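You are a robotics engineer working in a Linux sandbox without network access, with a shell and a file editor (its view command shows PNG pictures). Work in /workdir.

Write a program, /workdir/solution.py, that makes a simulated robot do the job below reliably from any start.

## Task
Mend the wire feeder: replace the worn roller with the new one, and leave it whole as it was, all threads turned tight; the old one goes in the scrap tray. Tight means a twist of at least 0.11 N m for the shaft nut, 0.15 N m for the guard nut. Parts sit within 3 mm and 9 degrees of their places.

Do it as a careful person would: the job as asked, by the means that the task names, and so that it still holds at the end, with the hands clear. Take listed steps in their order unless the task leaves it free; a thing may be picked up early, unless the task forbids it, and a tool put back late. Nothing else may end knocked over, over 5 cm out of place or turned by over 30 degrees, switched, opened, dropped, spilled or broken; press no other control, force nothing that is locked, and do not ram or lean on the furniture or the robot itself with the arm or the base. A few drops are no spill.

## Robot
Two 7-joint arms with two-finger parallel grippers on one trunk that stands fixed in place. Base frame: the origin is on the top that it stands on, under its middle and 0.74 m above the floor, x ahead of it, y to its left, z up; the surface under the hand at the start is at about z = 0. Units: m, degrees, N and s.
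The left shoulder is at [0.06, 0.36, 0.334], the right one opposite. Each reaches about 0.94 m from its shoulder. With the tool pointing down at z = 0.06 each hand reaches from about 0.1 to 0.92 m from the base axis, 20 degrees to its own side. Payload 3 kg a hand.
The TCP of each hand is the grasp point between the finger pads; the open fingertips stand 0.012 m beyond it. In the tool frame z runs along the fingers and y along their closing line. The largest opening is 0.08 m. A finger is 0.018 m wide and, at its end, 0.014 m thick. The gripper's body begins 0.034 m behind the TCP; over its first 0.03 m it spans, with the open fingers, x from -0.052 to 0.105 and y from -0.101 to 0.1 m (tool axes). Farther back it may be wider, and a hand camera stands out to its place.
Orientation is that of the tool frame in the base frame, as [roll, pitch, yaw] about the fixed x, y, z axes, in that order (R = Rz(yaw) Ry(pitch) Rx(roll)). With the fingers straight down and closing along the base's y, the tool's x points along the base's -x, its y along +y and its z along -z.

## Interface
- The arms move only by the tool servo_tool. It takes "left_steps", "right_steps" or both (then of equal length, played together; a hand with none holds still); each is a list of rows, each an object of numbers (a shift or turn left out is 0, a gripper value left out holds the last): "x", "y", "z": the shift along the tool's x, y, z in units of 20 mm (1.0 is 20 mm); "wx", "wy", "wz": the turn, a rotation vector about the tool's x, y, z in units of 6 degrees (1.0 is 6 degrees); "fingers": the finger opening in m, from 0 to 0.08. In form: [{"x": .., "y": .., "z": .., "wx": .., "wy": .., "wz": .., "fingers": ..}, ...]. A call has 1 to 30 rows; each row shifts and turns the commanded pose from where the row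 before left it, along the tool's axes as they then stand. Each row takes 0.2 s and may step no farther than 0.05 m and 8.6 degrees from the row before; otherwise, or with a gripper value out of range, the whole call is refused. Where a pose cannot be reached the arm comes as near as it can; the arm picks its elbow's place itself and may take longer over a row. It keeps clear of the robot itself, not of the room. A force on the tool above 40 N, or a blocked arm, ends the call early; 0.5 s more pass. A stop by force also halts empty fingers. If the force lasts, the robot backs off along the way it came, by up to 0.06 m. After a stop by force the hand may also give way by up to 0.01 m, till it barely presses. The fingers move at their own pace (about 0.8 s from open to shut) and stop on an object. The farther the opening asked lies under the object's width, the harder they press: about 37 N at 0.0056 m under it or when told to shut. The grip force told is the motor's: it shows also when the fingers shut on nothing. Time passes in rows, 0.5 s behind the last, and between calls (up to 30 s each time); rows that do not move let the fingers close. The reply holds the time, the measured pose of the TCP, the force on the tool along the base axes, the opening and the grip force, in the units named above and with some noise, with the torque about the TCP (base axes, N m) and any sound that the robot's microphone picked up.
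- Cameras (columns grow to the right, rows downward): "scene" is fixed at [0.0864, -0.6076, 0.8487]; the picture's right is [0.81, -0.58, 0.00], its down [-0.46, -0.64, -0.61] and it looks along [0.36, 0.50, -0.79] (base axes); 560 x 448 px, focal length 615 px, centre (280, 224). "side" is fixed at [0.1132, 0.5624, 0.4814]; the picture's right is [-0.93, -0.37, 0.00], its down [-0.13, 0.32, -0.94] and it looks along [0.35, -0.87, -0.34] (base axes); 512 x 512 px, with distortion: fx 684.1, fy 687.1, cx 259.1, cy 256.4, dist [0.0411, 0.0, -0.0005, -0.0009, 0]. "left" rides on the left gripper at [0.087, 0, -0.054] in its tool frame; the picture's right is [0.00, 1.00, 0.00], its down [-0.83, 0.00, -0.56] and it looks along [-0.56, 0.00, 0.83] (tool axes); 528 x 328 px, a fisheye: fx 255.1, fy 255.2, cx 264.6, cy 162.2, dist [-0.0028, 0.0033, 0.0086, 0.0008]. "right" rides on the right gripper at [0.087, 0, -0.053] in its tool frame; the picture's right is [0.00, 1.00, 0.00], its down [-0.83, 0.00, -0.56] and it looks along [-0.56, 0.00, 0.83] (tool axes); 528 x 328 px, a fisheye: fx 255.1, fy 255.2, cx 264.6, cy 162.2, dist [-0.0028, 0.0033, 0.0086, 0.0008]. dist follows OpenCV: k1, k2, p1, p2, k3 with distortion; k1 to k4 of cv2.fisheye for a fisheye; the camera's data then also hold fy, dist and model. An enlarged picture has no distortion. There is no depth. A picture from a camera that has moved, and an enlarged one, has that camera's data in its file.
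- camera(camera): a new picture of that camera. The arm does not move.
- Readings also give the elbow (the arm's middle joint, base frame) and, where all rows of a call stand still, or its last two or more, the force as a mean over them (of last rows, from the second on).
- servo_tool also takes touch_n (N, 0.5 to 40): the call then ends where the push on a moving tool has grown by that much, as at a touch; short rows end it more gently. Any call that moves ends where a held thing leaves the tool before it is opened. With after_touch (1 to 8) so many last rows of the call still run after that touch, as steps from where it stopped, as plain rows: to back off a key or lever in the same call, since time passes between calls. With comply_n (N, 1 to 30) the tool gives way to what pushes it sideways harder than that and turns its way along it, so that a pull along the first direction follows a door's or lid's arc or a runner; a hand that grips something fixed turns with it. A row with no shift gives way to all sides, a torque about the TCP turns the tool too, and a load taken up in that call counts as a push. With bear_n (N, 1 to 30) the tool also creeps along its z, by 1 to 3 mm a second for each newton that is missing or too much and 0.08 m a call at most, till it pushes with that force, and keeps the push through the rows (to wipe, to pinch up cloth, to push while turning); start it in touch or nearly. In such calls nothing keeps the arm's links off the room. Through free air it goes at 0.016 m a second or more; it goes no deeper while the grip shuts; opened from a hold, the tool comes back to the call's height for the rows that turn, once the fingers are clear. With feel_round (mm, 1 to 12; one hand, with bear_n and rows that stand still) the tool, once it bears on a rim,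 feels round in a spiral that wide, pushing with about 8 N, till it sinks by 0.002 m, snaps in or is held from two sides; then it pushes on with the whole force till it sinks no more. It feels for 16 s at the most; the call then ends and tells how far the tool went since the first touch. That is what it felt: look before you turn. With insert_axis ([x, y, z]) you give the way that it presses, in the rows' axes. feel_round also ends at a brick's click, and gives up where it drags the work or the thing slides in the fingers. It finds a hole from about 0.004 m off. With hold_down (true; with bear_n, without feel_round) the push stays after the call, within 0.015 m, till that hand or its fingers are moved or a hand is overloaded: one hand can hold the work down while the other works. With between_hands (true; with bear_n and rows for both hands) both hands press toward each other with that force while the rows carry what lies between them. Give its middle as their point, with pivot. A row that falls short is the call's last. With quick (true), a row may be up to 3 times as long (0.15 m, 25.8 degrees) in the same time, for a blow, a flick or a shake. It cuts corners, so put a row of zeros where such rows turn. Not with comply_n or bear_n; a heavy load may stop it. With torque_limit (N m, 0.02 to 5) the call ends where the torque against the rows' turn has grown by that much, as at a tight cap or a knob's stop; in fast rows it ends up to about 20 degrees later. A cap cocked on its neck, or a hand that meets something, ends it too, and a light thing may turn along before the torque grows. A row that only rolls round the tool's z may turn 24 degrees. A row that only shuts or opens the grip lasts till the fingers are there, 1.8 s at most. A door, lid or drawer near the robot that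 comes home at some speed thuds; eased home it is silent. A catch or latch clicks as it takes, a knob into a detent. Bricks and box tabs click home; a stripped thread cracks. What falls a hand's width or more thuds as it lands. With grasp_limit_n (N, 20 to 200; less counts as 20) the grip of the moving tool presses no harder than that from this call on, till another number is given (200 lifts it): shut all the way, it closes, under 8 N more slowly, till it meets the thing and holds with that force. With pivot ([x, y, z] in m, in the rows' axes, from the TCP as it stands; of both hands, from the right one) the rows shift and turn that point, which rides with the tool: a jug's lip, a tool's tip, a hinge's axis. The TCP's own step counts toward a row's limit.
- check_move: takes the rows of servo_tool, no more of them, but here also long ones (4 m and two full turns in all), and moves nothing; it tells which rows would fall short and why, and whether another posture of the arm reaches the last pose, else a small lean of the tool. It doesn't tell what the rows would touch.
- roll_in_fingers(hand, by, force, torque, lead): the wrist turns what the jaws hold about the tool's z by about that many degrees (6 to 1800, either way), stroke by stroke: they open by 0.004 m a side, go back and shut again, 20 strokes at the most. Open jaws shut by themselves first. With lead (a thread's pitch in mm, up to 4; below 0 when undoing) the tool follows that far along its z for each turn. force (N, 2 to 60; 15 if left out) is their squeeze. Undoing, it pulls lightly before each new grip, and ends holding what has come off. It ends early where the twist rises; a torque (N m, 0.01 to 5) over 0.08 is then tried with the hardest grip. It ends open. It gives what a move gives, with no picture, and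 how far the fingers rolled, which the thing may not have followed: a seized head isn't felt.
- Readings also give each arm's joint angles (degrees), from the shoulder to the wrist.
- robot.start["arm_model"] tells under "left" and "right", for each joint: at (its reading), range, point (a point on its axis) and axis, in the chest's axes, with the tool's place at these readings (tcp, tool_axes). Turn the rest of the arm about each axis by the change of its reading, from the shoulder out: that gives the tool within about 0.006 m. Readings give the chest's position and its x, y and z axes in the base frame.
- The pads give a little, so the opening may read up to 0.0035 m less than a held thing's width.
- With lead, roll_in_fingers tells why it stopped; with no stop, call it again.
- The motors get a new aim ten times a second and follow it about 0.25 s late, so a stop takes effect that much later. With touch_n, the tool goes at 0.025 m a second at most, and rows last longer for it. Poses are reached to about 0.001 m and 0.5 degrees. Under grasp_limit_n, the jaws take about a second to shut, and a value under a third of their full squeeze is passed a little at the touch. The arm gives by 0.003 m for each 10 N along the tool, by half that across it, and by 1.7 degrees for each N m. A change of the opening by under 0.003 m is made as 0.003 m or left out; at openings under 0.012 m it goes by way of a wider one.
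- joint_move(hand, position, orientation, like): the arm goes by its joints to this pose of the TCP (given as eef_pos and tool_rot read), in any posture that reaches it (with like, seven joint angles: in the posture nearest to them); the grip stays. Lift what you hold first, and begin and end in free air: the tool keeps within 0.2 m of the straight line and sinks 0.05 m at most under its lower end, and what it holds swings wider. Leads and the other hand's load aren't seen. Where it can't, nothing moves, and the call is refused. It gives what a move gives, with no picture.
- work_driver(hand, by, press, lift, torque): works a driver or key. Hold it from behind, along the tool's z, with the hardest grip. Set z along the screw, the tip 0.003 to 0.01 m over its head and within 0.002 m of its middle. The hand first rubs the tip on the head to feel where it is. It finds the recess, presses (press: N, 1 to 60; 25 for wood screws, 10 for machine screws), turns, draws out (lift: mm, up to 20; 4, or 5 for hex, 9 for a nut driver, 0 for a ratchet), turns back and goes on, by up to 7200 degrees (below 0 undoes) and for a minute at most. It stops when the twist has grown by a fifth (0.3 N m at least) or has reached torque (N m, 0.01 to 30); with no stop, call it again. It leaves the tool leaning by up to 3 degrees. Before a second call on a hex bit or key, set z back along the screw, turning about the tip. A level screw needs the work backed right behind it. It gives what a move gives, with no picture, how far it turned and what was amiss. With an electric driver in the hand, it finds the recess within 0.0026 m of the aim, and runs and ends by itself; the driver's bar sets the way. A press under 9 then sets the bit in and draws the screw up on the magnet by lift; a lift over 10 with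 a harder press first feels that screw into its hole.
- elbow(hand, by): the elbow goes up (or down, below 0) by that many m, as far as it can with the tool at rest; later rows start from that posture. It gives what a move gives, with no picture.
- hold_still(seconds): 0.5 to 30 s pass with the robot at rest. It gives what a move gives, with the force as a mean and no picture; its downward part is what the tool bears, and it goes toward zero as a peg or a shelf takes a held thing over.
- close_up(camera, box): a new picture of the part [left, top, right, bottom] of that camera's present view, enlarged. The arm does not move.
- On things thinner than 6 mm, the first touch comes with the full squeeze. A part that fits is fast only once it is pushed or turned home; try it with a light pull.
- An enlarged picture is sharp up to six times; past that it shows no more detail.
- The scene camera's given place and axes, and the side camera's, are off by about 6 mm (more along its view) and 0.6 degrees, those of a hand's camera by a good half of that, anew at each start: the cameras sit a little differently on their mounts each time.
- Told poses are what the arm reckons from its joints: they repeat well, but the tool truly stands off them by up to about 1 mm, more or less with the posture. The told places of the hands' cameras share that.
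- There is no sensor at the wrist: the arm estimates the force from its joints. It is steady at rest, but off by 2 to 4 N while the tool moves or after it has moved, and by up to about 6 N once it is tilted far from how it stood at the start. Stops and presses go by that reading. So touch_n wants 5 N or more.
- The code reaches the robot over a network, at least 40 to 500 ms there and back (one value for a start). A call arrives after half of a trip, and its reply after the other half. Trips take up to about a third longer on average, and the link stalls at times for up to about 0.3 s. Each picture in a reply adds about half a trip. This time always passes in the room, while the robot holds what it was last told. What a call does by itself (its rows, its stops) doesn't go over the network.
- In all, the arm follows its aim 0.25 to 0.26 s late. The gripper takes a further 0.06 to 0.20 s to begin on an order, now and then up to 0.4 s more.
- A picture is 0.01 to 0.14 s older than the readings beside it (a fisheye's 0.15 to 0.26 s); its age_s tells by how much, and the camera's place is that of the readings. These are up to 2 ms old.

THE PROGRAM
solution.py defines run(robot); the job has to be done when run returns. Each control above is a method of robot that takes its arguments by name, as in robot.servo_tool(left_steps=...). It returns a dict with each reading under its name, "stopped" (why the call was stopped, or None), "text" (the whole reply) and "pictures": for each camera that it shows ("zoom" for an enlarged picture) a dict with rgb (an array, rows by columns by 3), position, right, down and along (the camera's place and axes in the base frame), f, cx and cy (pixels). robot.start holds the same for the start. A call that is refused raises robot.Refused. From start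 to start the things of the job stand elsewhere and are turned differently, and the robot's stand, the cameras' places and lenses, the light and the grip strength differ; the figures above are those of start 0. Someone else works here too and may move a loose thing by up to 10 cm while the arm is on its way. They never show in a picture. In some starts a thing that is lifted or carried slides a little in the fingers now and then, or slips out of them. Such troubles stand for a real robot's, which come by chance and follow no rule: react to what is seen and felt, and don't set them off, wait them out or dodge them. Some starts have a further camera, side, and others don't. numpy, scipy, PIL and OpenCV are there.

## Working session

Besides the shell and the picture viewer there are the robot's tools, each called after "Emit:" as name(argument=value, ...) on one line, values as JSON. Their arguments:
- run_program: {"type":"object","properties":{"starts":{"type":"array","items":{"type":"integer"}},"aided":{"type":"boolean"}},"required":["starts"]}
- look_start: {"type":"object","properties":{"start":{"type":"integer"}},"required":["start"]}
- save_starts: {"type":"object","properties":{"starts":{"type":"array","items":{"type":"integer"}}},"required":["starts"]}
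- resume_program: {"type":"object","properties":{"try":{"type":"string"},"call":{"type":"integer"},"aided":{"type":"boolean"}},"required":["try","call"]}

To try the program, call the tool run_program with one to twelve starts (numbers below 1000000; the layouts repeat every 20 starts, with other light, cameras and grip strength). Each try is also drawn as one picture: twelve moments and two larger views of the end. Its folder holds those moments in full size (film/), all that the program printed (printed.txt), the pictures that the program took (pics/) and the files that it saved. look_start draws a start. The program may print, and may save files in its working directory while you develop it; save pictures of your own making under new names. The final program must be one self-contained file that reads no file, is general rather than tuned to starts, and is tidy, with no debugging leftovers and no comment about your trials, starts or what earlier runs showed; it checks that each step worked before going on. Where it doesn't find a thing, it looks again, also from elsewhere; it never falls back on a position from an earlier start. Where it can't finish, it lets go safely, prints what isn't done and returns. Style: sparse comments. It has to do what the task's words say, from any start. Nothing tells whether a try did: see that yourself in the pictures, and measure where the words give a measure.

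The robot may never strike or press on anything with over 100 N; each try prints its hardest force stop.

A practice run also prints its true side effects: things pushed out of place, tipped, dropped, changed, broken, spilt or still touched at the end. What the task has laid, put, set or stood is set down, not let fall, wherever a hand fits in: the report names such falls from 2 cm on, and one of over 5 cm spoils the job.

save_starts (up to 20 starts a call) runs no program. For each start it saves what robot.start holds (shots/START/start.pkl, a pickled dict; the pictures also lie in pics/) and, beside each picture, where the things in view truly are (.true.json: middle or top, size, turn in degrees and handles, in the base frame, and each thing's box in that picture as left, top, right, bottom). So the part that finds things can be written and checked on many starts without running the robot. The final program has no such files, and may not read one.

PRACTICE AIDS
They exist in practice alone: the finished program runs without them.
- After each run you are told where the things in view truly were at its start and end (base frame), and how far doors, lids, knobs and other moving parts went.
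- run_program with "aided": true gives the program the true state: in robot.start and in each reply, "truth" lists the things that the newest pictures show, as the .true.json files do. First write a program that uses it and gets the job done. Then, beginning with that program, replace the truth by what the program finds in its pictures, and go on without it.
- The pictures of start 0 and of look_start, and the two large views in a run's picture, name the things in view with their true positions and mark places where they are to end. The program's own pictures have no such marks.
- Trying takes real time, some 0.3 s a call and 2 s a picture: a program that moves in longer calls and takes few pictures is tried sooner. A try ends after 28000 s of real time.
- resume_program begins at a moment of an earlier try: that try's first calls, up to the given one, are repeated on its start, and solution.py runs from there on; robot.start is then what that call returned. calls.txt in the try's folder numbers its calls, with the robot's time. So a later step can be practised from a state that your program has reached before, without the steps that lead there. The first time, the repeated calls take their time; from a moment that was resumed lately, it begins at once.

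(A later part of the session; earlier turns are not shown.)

```bash
cd /workdir; sed -n 280,392p dev/g_job.py
```

```text
        heights = room.relief(around, part, -0.001)
        under = lambda q: on_map(heights, q, around[0, 0], 0.0015)
        for way, length in product(range(0, 360, 15), (0.015, 0.03, 0.06, 0.09)):
            travel = turn('z', room.yaw + way)[:, 0] * length
            swept, end = points + np.linspace(0.005 / length, 1, 12)[:, None, None] * travel, centre + travel
            if (under(swept) > swept[..., 2] + 0.003).any() or on_map(room.table, end) < part.radius + 0.02:
                continue
            near, far = (under(grid(end, half, half / 12, 0)) - low for half in (part.radius + 0.018, 0.105))
            falls = under(end + travel * 0.012 / length) < low - 0.012
            moves.append((40 * np.mean(near > 0.004) + 20 * np.mean(far > 0.04) + 10 * length + 20 * falls, travel))
        moves.sort(key=lambda move: move[0])
        for yaw, pitch in product(range(0, 360, 30), (0, 20, -20)):
            R = facing(room.yaw + yaw, pitch)
            hand = hand_shape(0.0) @ R.T
            tip = hand[hand[:, 2] < hand[:, 2].min() + 0.001].mean(0)
            for (cost, travel), aside in product(moves[:8], (0, 0.005)):
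                p = top - tip + travel * aside / np.linalg.norm(travel)
                if all(room.gap(p + k * travel + hand, prisms) > 0.001 for k in (0, 0.5, 1)):
                    options.append((cost + abs(pitch) / 10 + 200 * aside, p, R, 0.0, travel))
        return options

    def drag(self, arm, part):
        """Moves a part out of a place where the jaws can't get round it; tells whether it could try."""
        plan = 0.28 < apart(part.p, arm.base) < 0.79 and self.choose(arm, self.drags(part), part)
        if not plan:
            return False
        p, R, opening, travel = plan
        self.tried.append((p, R))
        arm.hover(p, R, fingers=opening)
        if not arm.creep(p[2] + 0.008, step=0.004, touch=8) and arm.creep(p[2] - 0.006, step=0.001):
            arm.go(arm.aim_p + travel, R, step=0.003, bear_n=4)
            arm.sync()
        arm.rise()
        self.search(part)
        return True

    def close_on(self, arm, part):
        arm.grip()
        if not arm.holds(part):
            return False
        p, R = part.p + arm.R[:, 1] * ((arm.p - part.middle()) @ arm.R[:, 1]), part.R
        if len(part.solids) == 1 and R[:, 2] @ arm.R[:, 2] > 0:
            p, R = p + R[:, 2] * part.height, R @ turn('x', 180)
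        part.offset, part.twist = arm.R.T @ (p - arm.p), arm.R.T @ R
        part.state, arm.load = 'held', part
        return True

    def pick(self, arm, part):
        """Takes a loose part, following it if it's moved meanwhile; tells whether it was taken."""
        plan = self.choose(self.use(arm), self.grasps(part), part)
        if plan is None:
            if self.drag(arm, part):
                return False
            raise OutOfReach(f'the {part.name} is out of reach')
        p, R, opening = plan
        arm.hover(p, R, fingers=opening)
        if part.stands():
            was, turned = part.p, heading(part.R)
            if arm.white is None:
                self.balance(arm, [arm.look()])
            self.inspect(arm, part, was, 0.012)
            if apart(part.p, was) > 0.006 or abs(wrap(heading(part.R) - turned, part.period)) > 2.5:
                return False
            p = p + part.p - was
        way = UP - R[:, 1] * R[2, 1]
        arm.go(p + way * (0.038 if part.stands() else 0.06), R, step=0.02)
        checked = any(np.linalg.norm(p - q) < 0.006 for q, _ in self.tried)
        if checked or not (part.stands() or part is self.yoke) or self.still_there(arm, part):
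            arm.creep(p[2], step=0.004, touch=8, way=way)
            if arm.p[2] < p[2] + 0.003 and self.close_on(arm, part):
                if self.room.off_feeder(p) < 0:
                    self.draw_up(arm, part)
                return True
            arm.grip(opening)
        self.tried.append((p, R))
        arm.creep(p[2] + 0.038, step=0.005, touch=15, way=way)
        self.search(part)
        return False

    def set_down(self, arm, part, plan, shove=None):
        """Lets the held part go once it rests where planned; tells whether it did."""
        p, R, opening = plan
        if not arm.carry(p, R) or not arm.go(at(p, min(arm.aim_p[2], p[2] + 0.04)), R, step=0.02):
            return False
        if arm.creep(p[2] + 0.012, step=0.005, touch=8) or not arm.creep(p[2] - 0.008, step=0.001):
            return False
        if shove is not None:
            arm.go(arm.aim_p + UP * 0.001)
            arm.go(arm.aim_p + shove, step=0.001, touch_n=8)
            arm.creep(arm.p[2] - 0.003, step=0.001)
        part.lay(arm.p + arm.R @ part.offset, arm.R @ part.twist)
        arm.grip(opening)
        arm.rise()
        if tilt_of(part.R) < 5 and not part.recline:
            part.lay(at(part.p, self.room.floor(part.p)), turn('z', heading(part.R)))
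        elif shove is None:
            self.search(part)
        return True

    def resting(self, part, spot, R):
        """The TCP's place when the held part rests on a spot."""
        turned = R @ part.twist
        return at(spot, self.room.floor(spot) + part.lift(turned)) - R @ part.offset

    def park(self, arm, part, *others):
        """Sets the held part down on the table, as nearly the way it rests as the hand can lean."""
        best = pitch_of(turn('y', -part.recline) @ part.twist.T)
        spots, prisms = self.room.free_spots({arm, *others}, part), self.room.prisms(part)
        for pitch in sorted({np.clip(best, *np.multiply(LEANS, k)) for k in (1, 0.7, 0.4, 0)}, key=lambda a: abs(a - best)):
            options = []
            for (rank, (spot, yaw)), a in product(enumerate(spots), part.sides or range(-180, 180, 15)):
                R = facing(yaw + a, pitch)
                cost = abs(arm.wrist_for(spot, R) - arm.wrist_for(arm.p, arm.R)) / 180 + rank * (0.2 if part.recline else 20)
```

```bash
cd /workdir; cat dev/a_head.py dev/e_arm.py
```

```text
"""Replaces the wire feeder's worn roller. The left hand works; the right one helps where it can't reach."""
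import heapq
from contextlib import suppress
from functools import cached_property, lru_cache
from itertools import product

import cv2
import numpy as np
from scipy.ndimage import distance_transform_edt, gaussian_filter1d
from scipy.optimize import least_squares
from scipy.spatial import ConvexHull
from scipy.spatial.transform import Rotation

DOWN = np.diag([-1.0, 1.0, -1.0])
UP = np.array([0.0, 0.0, 1.0])
EYE = np.array([0.087, 0.0, -0.0535])
GAZE = np.array([-0.5613, 0.0, 0.8276])
PINCH = 0.006
TRAVEL = 0.17
LOW = 0.024
LEANS = (-28, 48)
YOKE_SLANT = -12
GRIP = 40
STROKE = 240
PULL = 0.004
THREAD = 0.006
LEAD = 0.001

WORK = (0.35, -0.15)
CELL = 0.004
SHIFTS = ((0, 0, 0), (0.03, -0.06, 0.04), (0.0, 0.07, 0.04))
OVERVIEWS = (((0.22, -0.15, 0.33), 0), ((0.33, 0.0, 0.33), -90), ((0.38, -0.15, 0.33), -180))
REST = {'left': ((0.40, 0.36, 0.42), -90), 'right': ((0.30, -0.62, 0.38), 0)}
TRAY = (0.055, 0.045)

# The feeder's measures, from the foot of its shaft, with y toward the spool.
DECK = 0.0453
CASE = ((0.012, 0.0555), (0.0635, 0.1335))
PLATE = ((0.012, -0.0049), (0.0496, 0.0645))
SPOOL = (0.012, 0.13)
WALL = -0.0515
GATE = WALL - 0.03
FITTINGS = [  # centre, half sides, rounding, top
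    (CASE[0], (0.011, 0.155), 0.0, 0.008),
    (SPOOL, (0, 0), 0.049, 0.091), (SPOOL, (0, 0), 0.016, 0.107),
    ((0, 0), (0, 0), 0.009, 0.049), ((0, 0), (0.004, 0.004), 0.0, 0.063), ((0, 0), (0, 0), 0.003, 0.083),
    ((0, -0.048), (0, 0), 0.003, 0.111), ((0, 0.048), (0, 0), 0.003, 0.104)]
for way in (-1, 1):
    FITTINGS += [((0, 0.048 * way), (0, 0), 0.006, 0.095), ((0.035, 0.026 * way), (0, 0), 0.003, 0.063),
                 ((0.0195, 0.058 * way), (0.006, 0.005), 0.0, 0.063), ((0.0195, 0.036 * way), (0, 0.018), 0.002, 0.059)]


class Slipped(Exception):
    """The part isn't in the fingers."""


class Stuck(Exception):
    """A step can't be done."""


class OutOfReach(Stuck):
    """A step can't be done with this arm."""


def turn(axis, deg):
    return Rotation.from_euler(axis, deg, degrees=True).as_matrix()


def facing(yaw, pitch=0.0):
    """Tool pointing down; a pitch above 0 lifts the camera's side."""
    return turn('z', yaw) @ turn('y', pitch) @ DOWN


def wrap(a, period=360.0):
    return (a + period / 2) % period - period / 2


def heading(R):
    return wrap(np.degrees(np.arctan2(R[1, 1], R[0, 1])) - 90)


def pitch_of(R):
    return np.degrees(np.arctan2(R[2, 0], -R[2, 2]))


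def tilt_of(R):
    return np.degrees(np.arccos(np.clip(R[2, 2], -1, 1)))


def angle(A, B):
    return np.degrees(Rotation.from_matrix(A.T @ B).magnitude())


def at(p, z):
    return np.array([p[0], p[1], z], float)


def apart(a, b):
    return np.linalg.norm(np.asarray(a)[..., :2] - np.asarray(b)[:2], axis=-1)


def ramp(v, lo, hi):
    return np.clip((v - lo) / (hi - lo), 0, 1)


def grid(centre, half, res, z):
    t = np.arange(-round(half / res), round(half / res) + 1) * res
    return np.stack(np.broadcast_arrays(centre[0] + t[:, None], centre[1] + t, z), -1)


def slab(points, centre, half, yaw=0.0):
    """Level distance to a rectangle, below 0 inside it."""
    c, s = np.cos(np.radians(yaw)), np.sin(np.radians(yaw))
    x, y = points[..., 0] - centre[0], points[..., 1] - centre[1]
    u, v = np.abs(c * x + s * y) - half[0], np.abs(c * y - s * x) - half[1]
    return np.hypot(np.maximum(u, 0), np.maximum(v, 0)) + np.minimum(np.maximum(u, v), 0)


def sphere(n):
    """Directions spread evenly."""
    k = np.arange(n)
    z = 1 - (2 * k + 1) / n
    return np.c_[np.sqrt(1 - z * z)[:, None] * np.c_[np.cos(2.39996 * k), np.sin(2.39996 * k)], z].astype(np.float32)


MAP = grid(WORK, 0.5, CELL, 0.0)
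SIGHTS = sphere(300)


def on_map(layer, points, corner=MAP[0, 0], res=CELL):
    cell = np.clip(((points[..., :2] - corner[:2]) / res + 0.5).astype(int), 0, len(layer) - 1)
    return layer[cell[..., 0], cell[..., 1]]


def rows_of(poses):
    rows = []
    for (a, A), (b, B) in zip(poses, poses[1:]):
        shift, spin = A.T @ (b - a) / 0.02, Rotation.from_matrix(A.T @ B).as_rotvec(degrees=True) / 6
        rows.append(dict(zip(('x', 'y', 'z', 'wx', 'wy', 'wz'), map(float, [*shift, *spin]))))
    return rows


class Arm:
    def __init__(self, robot, side, room):
        self.robot, self.side, self.room = robot, side, room
        model = robot.start['arm_model'][side]
        chest = np.array(robot.start['chest axes']).T
        self.base = np.array(robot.start['chest position']) + chest @ model['point'][0]
        room.robot_body.append((self.base, (0, 0), 0, 0.1, 0.4))
        self.wrist_middle = np.mean(model['range'][6])
        self.shoulder_sense = np.sign((chest @ model['axis'][0])[2])
        self.wrist_sense = np.sign((chest @ model['axis'][6])[2])
        self.lens = robot.start['pictures'][side]
        self.fix, self.white, self.load = np.zeros(6), None, None
        self.read(robot.start)
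        self.sync()

    def read(self, reply):
        get = lambda name: np.array(reply[self.side + '_' + name], float)
        self.stopped = reply['stopped']
        self.p, self.R = get('eef_pos'), turn('xyz', get('tool_rot'))
        self.force, self.torque = get('ft_force'), get('wrist_torque')
        self.width, self.q = float(get('grip_width')), get('joint angles')

    def sync(self):
        self.aim_p, self.aim_R = self.p.copy(), self.R.copy()

    def bearing(self, p):
        return np.degrees(np.arctan2(p[1] - self.base[1], p[0] - self.base[0]))

    def wrist_for(self, p, R):
        """The last joint's angle at a pose, with the elbow up."""
        return self.wrist_middle + wrap(self.wrist_sense * (heading(R) - self.bearing(p)) - self.wrist_middle)

    def easy_yaw(self, p):
        return self.bearing(p) + self.wrist_sense * self.wrist_middle

    def course(self, start, end, step, rate):
        """Poses along a straight line, turning the way that the wrist has room for."""
        (p0, R0), (p, R) = start, end
        swing = wrap(heading(R) - heading(R0))
        if abs(swing) > 45:
            wrist = self.wrist_sense * (self.wrist_for(p, R) - self.wrist_for(p0, R0))
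            swing += 360 * round((wrist + wrap(self.bearing(p) - self.bearing(p0)) - swing) / 360)
        rest = Rotation.from_matrix(R0.T @ turn('z', -swing) @ R).as_rotvec()
        whole = abs(swing) + np.degrees(np.linalg.norm(rest))
        n = int(max(1, np.ceil(np.linalg.norm(p - p0) / step), np.ceil(whole / rate)))
        return [(p0 + (p - p0) * k, turn('z', swing * k) @ R0 @ Rotation.from_rotvec(rest * k).as_matrix())
                for k in np.linspace(0, 1, n + 1)]

    def reaches(self, *poses):
        way = [(self.aim_p, self.aim_R), *poses]
        rows = [row for a, b in zip(way, way[1:]) for row in rows_of(self.course(a, b, 0.15, 40))]
        return 'fall short' not in self.robot.check_move(**{self.side + '_steps': rows})['text']

    def servo(self, rows, **how):
        self.read(self.robot.servo_tool(**{self.side + '_steps': rows}, **how))
        if self.stopped:
            self.sync()
        self.check_load()

    def check_load(self):
        part = self.load
        if part and not self.holds(part):
            part.state, part.p, part.R = 'lost', self.p + self.R @ part.offset, self.R @ part.twist
            self.sync()
            self.grip(part.width + 0.008)
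            raise Slipped(part)

    def holds(self, part):
        return abs(self.width - part.width) < 0.003

    def go(self, p, R=None, step=0.04, fingers=None, **how):
        end = np.array(p, float), self.aim_R if R is None else R
        return self.follow(self.course((self.aim_p, self.aim_R), end, step, 8.0), fingers, **how)

    def follow(self, poses, fingers=None, **how):
        """Tells whether the hand got to the last of the poses."""
        rows, (p, R) = rows_of(poses), poses[-1]
        if fingers is not None:
            rows[0]['fingers'] = float(fingers)
        for i in range(0, len(rows), 30):
            self.servo(rows[i:i + 30], **how)
            if self.stopped:
                return False
        if np.linalg.norm(self.p - p) > 0.006 or angle(self.R, R) > 3:
            self.sync()
            return False
        # Half of what a free move misses by is taken for drift of the commanded pose.
        trust = 0.0 if how else 0.5
        self.aim_p = p + trust * (self.p - p)
        self.aim_R = R @ Rotation.from_rotvec(trust * Rotation.from_matrix(R.T @ self.R).as_rotvec()).as_matrix()
        return True

    def creep(self, z, step=0.002, touch=5, way=UP):
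        """Down or up to a height or to a touch; tells whether it touched. Only a touch that repeats counts."""
        sense = np.sign(z - self.p[2])
        for _ in range(8):
            was = self.p[2]
            if self.go(self.aim_p + way * (z - self.aim_p[2]) / way[2], step=step, touch_n=touch):
                return False
            if sense * (self.p[2] - was) < 0.0008:
                break
            step = min(step, 0.002)
        return True

    def rise(self, z=TRAVEL):
        if self.p[2] < z - 0.005:
            self.go(at(self.aim_p, z), step=0.02)

    def detour(self, a, b):
        """A corner that keeps the way between two places off the arm's own base, where that's needed."""
        if apart(a, b) < 0.15 or apart(np.linspace(a, b, 20)[4:-4], self.base).min() > 0.3:
            return []
        return [self.base + turn('z', (self.bearing(a) + self.bearing(b)) / 2) @ [0.39, 0, 0]]

    def hover(self, p, R, fingers=None):
        """Over a place by way of free air, with the elbow up."""
        corners = [*self.detour(self.p, p), p]
        z = self.room.headroom(self.p, *corners)
        self.rise(z)
        there = all(self.go(at(q, max(p[2], z)), R, fingers=fingers) for q in corners)
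        if not there or abs(self.q[2]) > 35:
            self.rise(z + 0.05)
            there = self.swing_to(at(p, max(p[2], z + 0.05)), R) or there
        return there and (self.aim_p[2] < max(p[2], TRAVEL) + 0.003 or self.go(at(p, max(p[2], TRAVEL)), R))

    def carry(self, p, R):
        """Takes the load over a place, no higher than the things on the way call for."""
        part, z = self.load, self.aim_p[2]
        corners = self.room.gates(self.p, p) or self.detour(self.p, p)
        corners = np.array([at(q, z) for q in (self.aim_p, *corners, p)])
        marks = np.cumsum([0, *np.linalg.norm(np.diff(corners, axis=0), axis=1)])
        turns = [S for _, S in self.course((corners[0], self.aim_R), (corners[-1], R), 0.002, 2.0)]
        s = np.linspace(0, marks[-1], len(turns))
        way = np.transpose([np.interp(s, marks, c) for c in corners.T])
        body = np.concatenate([part.wires[0, ::2] * [k, k, 1] for k in (1, 0.66, 0.33)])
        shape = np.r_[hand_shape(part.width), part.offset + body @ part.twist.T]
        points = way[:, None] + shape @ np.swapaxes(turns, 1, 2)
        need = (on_map(self.room.airspace(), points) - points[..., 2]).max(1)
        need[[0, -1]] = np.maximum(need[[0, -1]], (0, p[2] - z))
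        way[:, 2] += (need - 1.5 * np.abs(s[:, None] - s)).max(1)
        if way[:, 2].max() > max(TRAVEL + 0.02, p[2], z) + 0.001:
            return self.hover(p, R)
        poses = self.course((self.aim_p, self.aim_R), (way[0], self.aim_R), 0.015, 8.0)
        for k, (q, S) in enumerate(zip(way, turns)):
            if k == len(way) - 1 or np.linalg.norm(q - poses[-1][0]) > 0.013 or angle(S, poses[-1][1]) > 6:
                poses.append((q, S))
        return self.follow(poses) and abs(self.q[2]) < 50 or self.hover(p, R)

    def swing_to(self, p, R):
        like = [self.shoulder_sense * self.bearing(p), 15, 0, 125, 0, 35, self.wrist_for(p, R)]
        try:
            self.read(self.robot.joint_move(
                hand=self.side, position=p.tolist(), like=[float(a) for a in like],
                orientation=Rotation.from_matrix(R).as_euler('xyz', degrees=True).tolist()))
        except self.robot.Refused:
            return False
        self.sync()
        self.check_load()
        return self.go(p, R)

    def grip(self, opening=0.0):
        if opening:
            self.load = None
        self.servo([{'fingers': float(min(opening, 0.08))}], grasp_limit_n=GRIP)

    def roll(self, by, push=0.0):
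        """Pushes along the tool, then turns it clockwise as seen from above."""
        n = int(abs(by) // 24 + 1)
        self.aim_p, self.aim_R = self.aim_p + push * self.aim_R[:, 2], self.aim_R @ turn('z', by)
        self.servo([{'z': push / 0.02}] * bool(push) + [{'wz': float(by) / n / 6}] * n)

    def wind(self, phase, push=0.0):
        """Rolls to a heading that is counted from the middle of the wrist's range."""
        self.roll(wrap(heading(self.aim_R) - self.easy_yaw(self.p)) - phase, push)

    def wait(self, seconds):
        self.read(self.robot.hold_still(seconds=seconds))
        self.check_load()

    def look(self, target=None, radius=None):
        """A new picture, enlarged around a target where one is given."""
        self.wait(0.5)
        if target is None:
            pic = self.robot.camera(camera=self.side)['pictures'][self.side]
        else:
            d = self.R.T @ (target - self.p) - EYE
            x, y, z = d[1], d @ np.cross(GAZE, [0, 1, 0]), d @ GAZE
            k = self.lens['f'] * np.arctan2(np.hypot(x, y), z) / max(np.hypot(x, y), 1e-9)
            h, w = self.lens['rgb'].shape[:2]
            half = np.clip(self.lens['f'] * np.arctan(radius / np.linalg.norm(d)), 44, h / 2 - 1)
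            u, v = np.clip([self.lens['cx'] + k * x, self.lens['cy'] + k * y], half, [w - half, h - half])
            box = [float(a) for a in (u - half, v - half, u + half, v + half)]
            pic = self.robot.close_up(camera=self.side, box=box)['pictures']['zoom']
        return View(pic, self.R, self.width, self.fix, np.ones(3) if self.white is None else self.white)

    def stand_by(self):
        p, yaw = REST[self.side]
        p, R = np.array(p), facing(yaw)
        if np.linalg.norm(self.p - p) > 0.01:
            self.hover(p, R)
```

```bash
cd /workdir; cat dev/d_part.py dev/f_room.py dev/b_view.py
```

```text
def drum(radius, lo, hi, x=0.0, y=0.0):
    a = np.radians(np.arange(0, 360, 15))
    return np.array([(x + radius * np.cos(k), y + radius * np.sin(k), z) for k in a for z in (lo, hi)])


def block(x, y, lo, hi):
    return np.array([(i, j, z) for i, j in ((x, y), (-x, y), (-x, -y), (x, -y)) for z in (lo, hi)])


class Part:
    """A part and where it is. Its frame stands at its foot, it's pinched at its waist, and left alone it reclines."""

    def __init__(self, name, solids, tone, width, waist, seat, tip, period=1, plan=None, tight=None, clear=(), recline=0):
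        self.name, self.tone, self.width, self.waist = name, tone, width, waist
        self.opaque, self.solids = solids, [*solids, *clear]
        self.seat, self.tip, self.period, self.plan, self.tight = np.array(seat, float), tip, period, plan, tight
        self.points, self.recline = np.concatenate(self.solids), recline
        self.height = self.points[:, 2].max()
        self.radius = apart(self.points, (0, 0)).max()
        self.reach = np.linalg.norm(np.concatenate(solids), axis=1).max()
        self.hand_yaw = 180 if plan and width > plan[1] else -90
        self.sides = plan and (self.hand_yaw, self.hand_yaw + 180)
        self.state, self.p, self.R = 'seated', None, np.eye(3)
        self.offset = self.twist = None

    def lift(self, R):
        """How far the foot lies over the lowest point."""
        return 0.0 if R[2, 2] > 0.999 else -(self.points @ R[2]).min()

    def middle(self):
        return self.p + self.R[:, 2] * self.waist

    def lay(self, p, R):
        """Notes a loose part's pose; one that's alike at both ends is taken with its upper end as its top."""
        if len(self.solids) == 1 and R[2, 2] < 0:
            p, R = p + R[:, 2] * self.height, R @ turn('x', 180)
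        self.state, self.p, self.R = 'loose', p, R

    def stands(self):
        return self.state == 'loose' and not self.recline and self.R[2, 2] > 0.99999 and self.p[2] < 0.005

    @cached_property
    def wires(self):
        """Points along all edges, their tangents, and the outward normals of those on a drum's side."""
        out = []
        for solid in self.solids:
            for i, a in enumerate(solid):
                for b, side in ((solid[i - 2], False), (solid[i - 1], True))[:1 + i % 2]:
                    n = int(np.ceil(np.linalg.norm(b - a) / 0.002))
                    radial = at(a - solid.mean(0), 0) * (side and len(solid) > 8)
                    out += [(a + (k + 0.5) * (b - a) / n, (b - a) / n, radial / (apart(radial, (0, 0)) + 1e-9)) for k in range(n)]
        return np.array(out).transpose(1, 0, 2)

    @cached_property
    def outlines(self):
        """For each of the SIGHTS, points and tangents spread evenly over the edges that show."""
        points, tangents, normals = self.wires
        hulls = [ConvexHull(solid).equations for solid in self.opaque]
        out = []
        for d in SIGHTS:
            shows = np.abs(normals @ d) <= 0.131 * apart(d, (0, 0))
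            for faces in hulls:
                rate = faces[:, :3] @ d + 1e-9
                t = -(points @ faces[:, :3].T + faces[:, 3] + 0.0002) / rate
                shows &= t[:, rate > 0].min(1) < np.maximum(t[:, rate < 0].max(1), 0)
            length = np.cumsum(shows * np.linalg.norm(np.cross(tangents, d), axis=1))
            k = np.searchsorted(length, (np.arange(48) + 0.5) / 48 * length[-1])
            out.append((points[k], tangents[k]))
        return np.float32(out).swapaxes(0, 1)


def make_parts():
    roller = [drum(0.019, 0, 0.016)]
    yoke = [block(0.015, 0.035, 0.023, 0.031), drum(0.01, 0.007, 0.016, 0.002),
            drum(0.0055, 0, 0.023, 0.008, 0.026), drum(0.0055, 0, 0.023, 0.008, -0.026)]
    return (
        Part('guard nut', [drum(0.0068, 0, 0.007), drum(0.0118, 0.007, 0.019)], yellow, 0.0235, 0.0138,
             (0, -0.048, 0.099), 0.111, tight=0.15),
        Part('guard', [block(0.007, 0.014, 0.004, 0.022)], black, 0.0133, 0.015,
             (0, 0, 0.095), 0.111, 180, (0.028, 0.06), clear=[block(0.028, 0.06, 0, 0.004)]),
        Part('yoke', yoke, steel, 0.0693, 0.029, (0.027, 0, 0.045), 0.069, 180, (0.015, 0.035), recline=58),
        Part('shaft nut', [drum(0.0068, 0, 0.006), drum(0.0113, 0.006, 0.018)], crimson, 0.0226, 0.013,
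             (0, 0, 0.073), 0.083, tight=0.11),
        Part('collar', [drum(0.0078, 0, 0.008)], black, 0.0148, 0.0075, (0, 0, 0.065), 0.083),
        Part('worn roller', roller, rust, 0.0374, 0.013, (0, 0, 0.049), 0.083),
        Part('new roller', roller, steel, 0.0374, 0.013, (0, 0, 0.049), 0.083, 90))


def panel(x0, x1, y, depth, step=0.006):
    xs, ys = (np.linspace(a, b, int(np.ceil((b - a) / step)) + 1) for a, b in ((x0, x1), (-y, y)))
    return np.array([(i, j, -depth) for i in xs for j in ys])


PALM = np.concatenate([
    panel(-0.024, 0.024, 0.102, 0.034), panel(-0.031, 0.031, 0.102, 0.04, 0.009), panel(-0.035, 0.035, 0.102, 0.058, 0.011),
    panel(-0.036, 0.036, 0.102, 0.078, 0.012), panel(-0.036, 0.036, 0.102, 0.1, 0.012),
    panel(-0.055, 0, 0.021, 0.045), panel(0.073, 0.108, 0.019, 0.051), panel(-0.055, 0.11, 0.021, 0.066, 0.011),
    *(drum(0.055 + 0.012 * (depth > 0.15), -depth, -depth - 0.012) for depth in np.arange(0.1, 0.26, 0.024))])


@lru_cache
def hand_shape(opening):
    fingers = [(x, way * (opening / 2 + k * np.interp(depth, (0.008, 0.034), (0.0145, 0.027))), -depth)
               for depth in np.arange(-0.012, 0.034, 0.0075) for x in np.linspace(-0.009, 0.009, 5)
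               for k in (0, 0.25, 0.5, 0.75, 1) for way in (-1, 1)]
    return np.concatenate([fingers, PALM])


class Room:
    """What is known to stand where, as upright prisms and a map of the rest."""

    def __init__(self, parts):
        self.parts = parts
        self.robot_body = [((0, 0), (0, 0), 0, 0.06, 1.0)]
        self.skyline = np.full(MAP.shape[:2], TRAVEL)
        self.shaft = self.yaw = self.tray = self.tray_yaw = self.table = self.unknown = None

    def on_feeder(self, p):
        return self.shaft + turn('z', self.yaw) @ np.r_[p, 0][:3]

    def off_feeder(self, points):
        return slab(points, self.on_feeder(CASE[0]), CASE[1], self.yaw)

    def hides(self, eye, points):
        """Whether the feeder stands between an eye and the points."""
        crossing = lambda z: points + (eye - points) * (z - points[..., 2:]) / (eye[2] - points[..., 2:])
        spool = [apart(crossing(z), self.on_feeder(SPOOL)) < 0.055 for z in (0.07, 0.091)]
        return (self.off_feeder(crossing(DECK)) < 0) | spool[0] | spool[1]

    def off_tray(self, points):
        return slab(points, self.tray, TRAY, self.tray_yaw)

    def chart(self, bare):
        """Whatever hides the table is taken to rise steeply from its outline."""
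        known = (self.off_feeder(MAP) < 0.03) | (self.off_tray(MAP) < 0.025)
        other = cv2.morphologyEx((~bare & ~known).astype(np.uint8), cv2.MORPH_OPEN, np.ones((15, 15), np.uint8)) > 0
        self.table = distance_transform_edt(~other) * CELL
        beyond_edge = MAP[..., 1] < np.percentile(MAP[bare][:, 1], 0.5)
        self.unknown = np.minimum(1.85 * CELL * distance_transform_edt(other & ~beyond_edge), 0.28)
        widen = lambda r: cv2.dilate(self.unknown, cv2.getStructuringElement(cv2.MORPH_ELLIPSE, (2 * int(r / CELL) + 1,) * 2))
        self.skyline = np.maximum(TRAVEL, np.maximum(widen(0.125) - 0.02, widen(0.06) + 0.04))

    def headroom(self, *corners):
        """The height at which the hand can travel and turn along a way."""
        return on_map(self.skyline, np.linspace(corners[:-1], corners[1:], 30)).max()

    def gates(self, a, b):
        """Corners that take a load the short way on or off the feeder, over the open side of its deck."""
        corners = []
        for p, q in ((a, b), (b, a)):
            x, y, _ = (p - self.shaft) @ turn('z', self.yaw)
            beyond = (q - self.shaft) @ turn('z', self.yaw)[:, 0] > CASE[0][0] + CASE[1][0]
            if self.off_feeder(p) < 0 < self.off_feeder(q) and x < 0.035 and not beyond:
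                corners.append(self.on_feeder((GATE, y)))
        return corners

    def prisms(self, skip):
        out = [(self.on_feeder(c), half, self.yaw, r, top) for c, half, r, top in FITTINGS] + self.robot_body
        out.append((self.tray, TRAY, self.tray_yaw, 0.0, 0.002))
        for k in range(4):
            yaw, (a, b) = self.tray_yaw + 90 * k, TRAY[::-1] if k % 2 else TRAY
            out.append((self.tray + turn('z', yaw) @ [a - 0.0015, 0, 0], (0.0015, b), yaw, 0.0, 0.031))
        for part in self.parts:
            if part is skip or part.state in ('held', 'lost'):
                continue
            for solid in part.solids:
                points = part.p + solid @ part.R.T
                centre, sides, yaw = cv2.minAreaRect(np.float32(points[:, :2] * 1000))
                half = np.array(sides) / 2000
                r = half.min() * (len(solid) > 8 and abs(part.R[2, 2]) > 0.9)
                out.append((np.array(centre) / 1000, half - r, yaw, r, points[:, 2].max()))
        return out

    def relief(self, points, skip, margin):
        """The height of whatever stands within a margin of each point."""
        top = DECK * (self.off_feeder(points) < margin)
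        for c, half, yaw, r, z in self.prisms(skip):
            top = np.maximum(top, z * (slab(points, c, half, yaw) < r + margin))
        return top

    def airspace(self):
        """A map of how low a carried part may pass."""
        unknown = cv2.dilate(self.unknown, np.ones((7, 7)))
        return np.maximum(np.maximum(self.relief(MAP, None, 0.013), unknown), LOW) + 0.008

    def gap(self, points, prisms):
        """How near the points come to anything; a level floor may be neared more closely."""
        z = points[:, 2]
        gaps = [5 * z, np.maximum(self.off_feeder(points), 5 * (z - DECK))]
        height = on_map(self.unknown, points)
        gaps.append(np.where(height > 0, (z - height) / 2, 1))
        gaps += [np.maximum(slab(points, c, half, yaw) - r, z - top) for c, half, yaw, r, top in prisms]
        return min(g.min() for g in gaps)

    def floor(self, p):
        return DECK if self.off_feeder(p) < 0 else 0.004 if self.off_tray(p) < 0 else 0.0

    def clearance(self, points, skip):
        """Level distance to the nearest thing that stands on the table, the feeder's case aside."""
        gaps = [slab(points, c, half, yaw) - r for c, half, yaw, r, _ in self.prisms(skip)[len(FITTINGS):]]
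        return np.min([on_map(self.table, points), *gaps], axis=0)

    def free_spots(self, arms, part):
        """Places on the bare table to set a part down, with its heading there, the best first."""
        free = np.minimum(self.table, self.off_feeder(MAP))
        for c, half, yaw, r, _ in self.prisms(part):
            free = np.minimum(free, slab(MAP, c, half, yaw) - r)
        points = MAP[::2, ::2].reshape(-1, 3)
        over = lambda v: np.maximum(v, 0)
        way = np.linspace(self.on_feeder((GATE, 0)), points, 12)
        cost = 0.12 * apart(points, self.shaft) + over(0.02 - self.off_feeder(way)).max(0)
        cost += 0.5 * over(0.012 - on_map(free, way)).max(0)
        cost += sum(over(apart(points, arm.base) - 0.62) + over(0.33 - apart(points, arm.base)) for arm in arms)
        cost += sum(over(r + 0.13 - apart(points, c)) for c, _, _, r, _ in self.robot_body) + over(0.175 - points[:, 0])
        found = []
        for yaw in (self.yaw, self.yaw + 90) if part.plan else (self.yaw,):
            width, length = part.plan or (part.radius, part.radius)
            spine = points + np.linspace(-1, 1, 3)[:, None, None] * (turn('z', yaw) @ [0, length - width, 0])
            space = on_map(free, spine).min(0) - width + 0.012 * bool(part.plan)
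            total = cost + 2 * over(0.04 - space) + over(0.09 - self.off_feeder(spine).min(0))
            total[space < 0.018] = np.inf
            for _ in range(8):
                k = total.argmin()
                if np.isfinite(total[k]):
                    found.append((total[k], points[k], yaw))
                total[apart(points, points[k]) < 0.025] = np.inf
        return [spot[1:] for spot in sorted(found, key=lambda spot: spot[0])]


def tones(rgb):
    """Redness, blueness and brightness of colours that are given against the table's."""
    r, g, b = np.moveaxis(rgb + 0.03, -1, 0)
    return np.log(r / g), np.log(b / g), rgb.mean(-1)


class View:
    """A hand camera's picture; fix is the camera's shift and turn on its mount, in tool axes."""

    def __init__(self, pic, tool, opening, fix, white):
        self.pic, self.tool, self.opening = pic, tool, opening
        self.rgb = (pic['rgb'] / white).astype(np.float32)
        self.mount(fix)

    def mount(self, fix):
        told = np.array([self.pic['right'], self.pic['down'], self.pic['along']]).T
        self.p = np.array(self.pic['position']) + self.tool @ fix[:3]
        self.R = Rotation.from_rotvec(self.tool @ fix[3:]).as_matrix() @ told

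    def project(self, points):
        pic = self.pic
        x, y, z = np.moveaxis((points - self.p) @ self.R, -1, 0)
        if pic.get('model') == 'fisheye':
            r = np.hypot(x, y) + 1e-9
            a = np.minimum(np.arctan2(r, z), 1.3)
            k = a * np.polyval([*pic['dist'][::-1], 1], a * a) / r
        else:
            k = 1 / np.maximum(z, 1e-3)
        return np.stack([pic['cx'] + pic['f'] * k * x, pic['cy'] + pic.get('fy', pic['f']) * k * y], -1)

    def behind_hand(self, points):
        d = (points - self.p) @ self.tool
        hidden = d @ GAZE < 0.52 * np.linalg.norm(d, axis=-1)
        for x in (0.011, -0.011):
            k = (x - EYE[0]) / np.minimum(d[..., 0], -1e-6)
            y, z = np.abs(k * d[..., 1]) - self.opening / 2, EYE[2] + k * d[..., 2]
            hidden |= (z < 0.016) & (y > -0.003) & (y < 0.035) | (z < -0.026)
        return hidden

    def sample(self, points):
        """The colours at a grid of points, and which of the points are in sight."""
        uv = self.project(points).astype(np.float32)
        h, w = self.rgb.shape[:2]
        seen = (uv > 1).all(-1) & (uv < [w - 2, h - 2]).all(-1) & ~self.behind_hand(points)
        return cv2.remap(self.rgb, uv, None, cv2.INTER_LINEAR), seen

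    def trace(self, points, normals, reach, tone):
        """Where the tone rises most steeply along each normal, and by how much it does."""
        t = np.linspace(-reach, reach, 61)
        rgb, seen = self.sample(points[:, None] + t[:, None] * normals[:, None])
        rise = gaussian_filter1d(tone(rgb), 2.0, axis=1, order=1, mode='nearest')
        row, k = np.arange(len(points)), rise[:, 1:-1].argmax(1) + 1
        a, b, c = rise[row, k - 1], rise[row, k], rise[row, k + 1]
        shift = t[k] + (t[1] - t[0]) * np.clip((c - a) / (2 * (2 * b - a - c) + 1e-9), -1, 1)
        return points + shift[:, None] * normals, 5 * b * seen.all(1)

    @cached_property
    def slopes(self):
        """The picture's slopes down and across, without those of soft shadows, in tenths of its grain."""
        image = self.rgb @ np.float32([[1 / 3, 0.4, 0.25], [1 / 3, -0.4, 0.25], [1 / 3, 0, -0.5]])
        fine, broad = (np.array(np.gradient(cv2.GaussianBlur(image, (0, 0), s), axis=(0, 1))) for s in (1.3, 5.2))
        slope = np.hypot(*fine) + 1e-9
        crisp = np.maximum(slope - 0.7 * np.hypot(*broad), 0)
        grain = max(np.percentile(slope.max(-1), 30), 0.001)
        return np.take_along_axis(fine * crisp / slope, crisp.argmax(-1)[None, ..., None], -1)[..., 0] * 10 / grain

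    @cached_property
    def edges(self):
        """How many pixels it is to the nearest edge, for each of eight directions."""
        dy, dx = self.slopes
        edge = cv2.Canny(dx.astype(np.int16), dy.astype(np.int16), 22, 40, L2gradient=True) > 0
        way = np.degrees(np.arctan2(dx, -dy))
        far = np.float32([distance_transform_edt(~edge | (np.abs(wrap(way - 22.5 * k, 180)) > 22)) for k in range(8)])
        far[:, [0, -1]] = far[:, :, [0, -1]] = 1000
        return far

    def misses(self, part, feet, turns):
        """For each of many poses, how far the points of the part's outline lie from edges that run their way."""
        A = (turns.transpose(0, 2, 1) @ self.R).astype(np.float32)
        b = ((feet - self.p) @ self.R).astype(np.float32)[:, None]
        points, tangents = part.outlines[:, (-(A * b).sum(-1) @ SIGHTS.T).argmax(1)] @ A
        points += b
        depth, f = points[..., 2], np.float32(self.pic['f'])
        x, y = points[..., 0] / depth, points[..., 1] / depth
        way = np.arctan2(tangents[..., 1] - y * tangents[..., 2], tangents[..., 0] - x * tangents[..., 2])
        u = np.clip((f * x + (self.pic['cx'] + 0.5)).astype(int), 0, self.rgb.shape[1] - 1)
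        v = np.clip((f * y + (self.pic['cy'] + 0.5)).astype(int), 0, self.rgb.shape[0] - 1)
        return self.edges[(way * (8 / np.pi) + 8.5).astype(int) % 8, v, u] * depth / f
```

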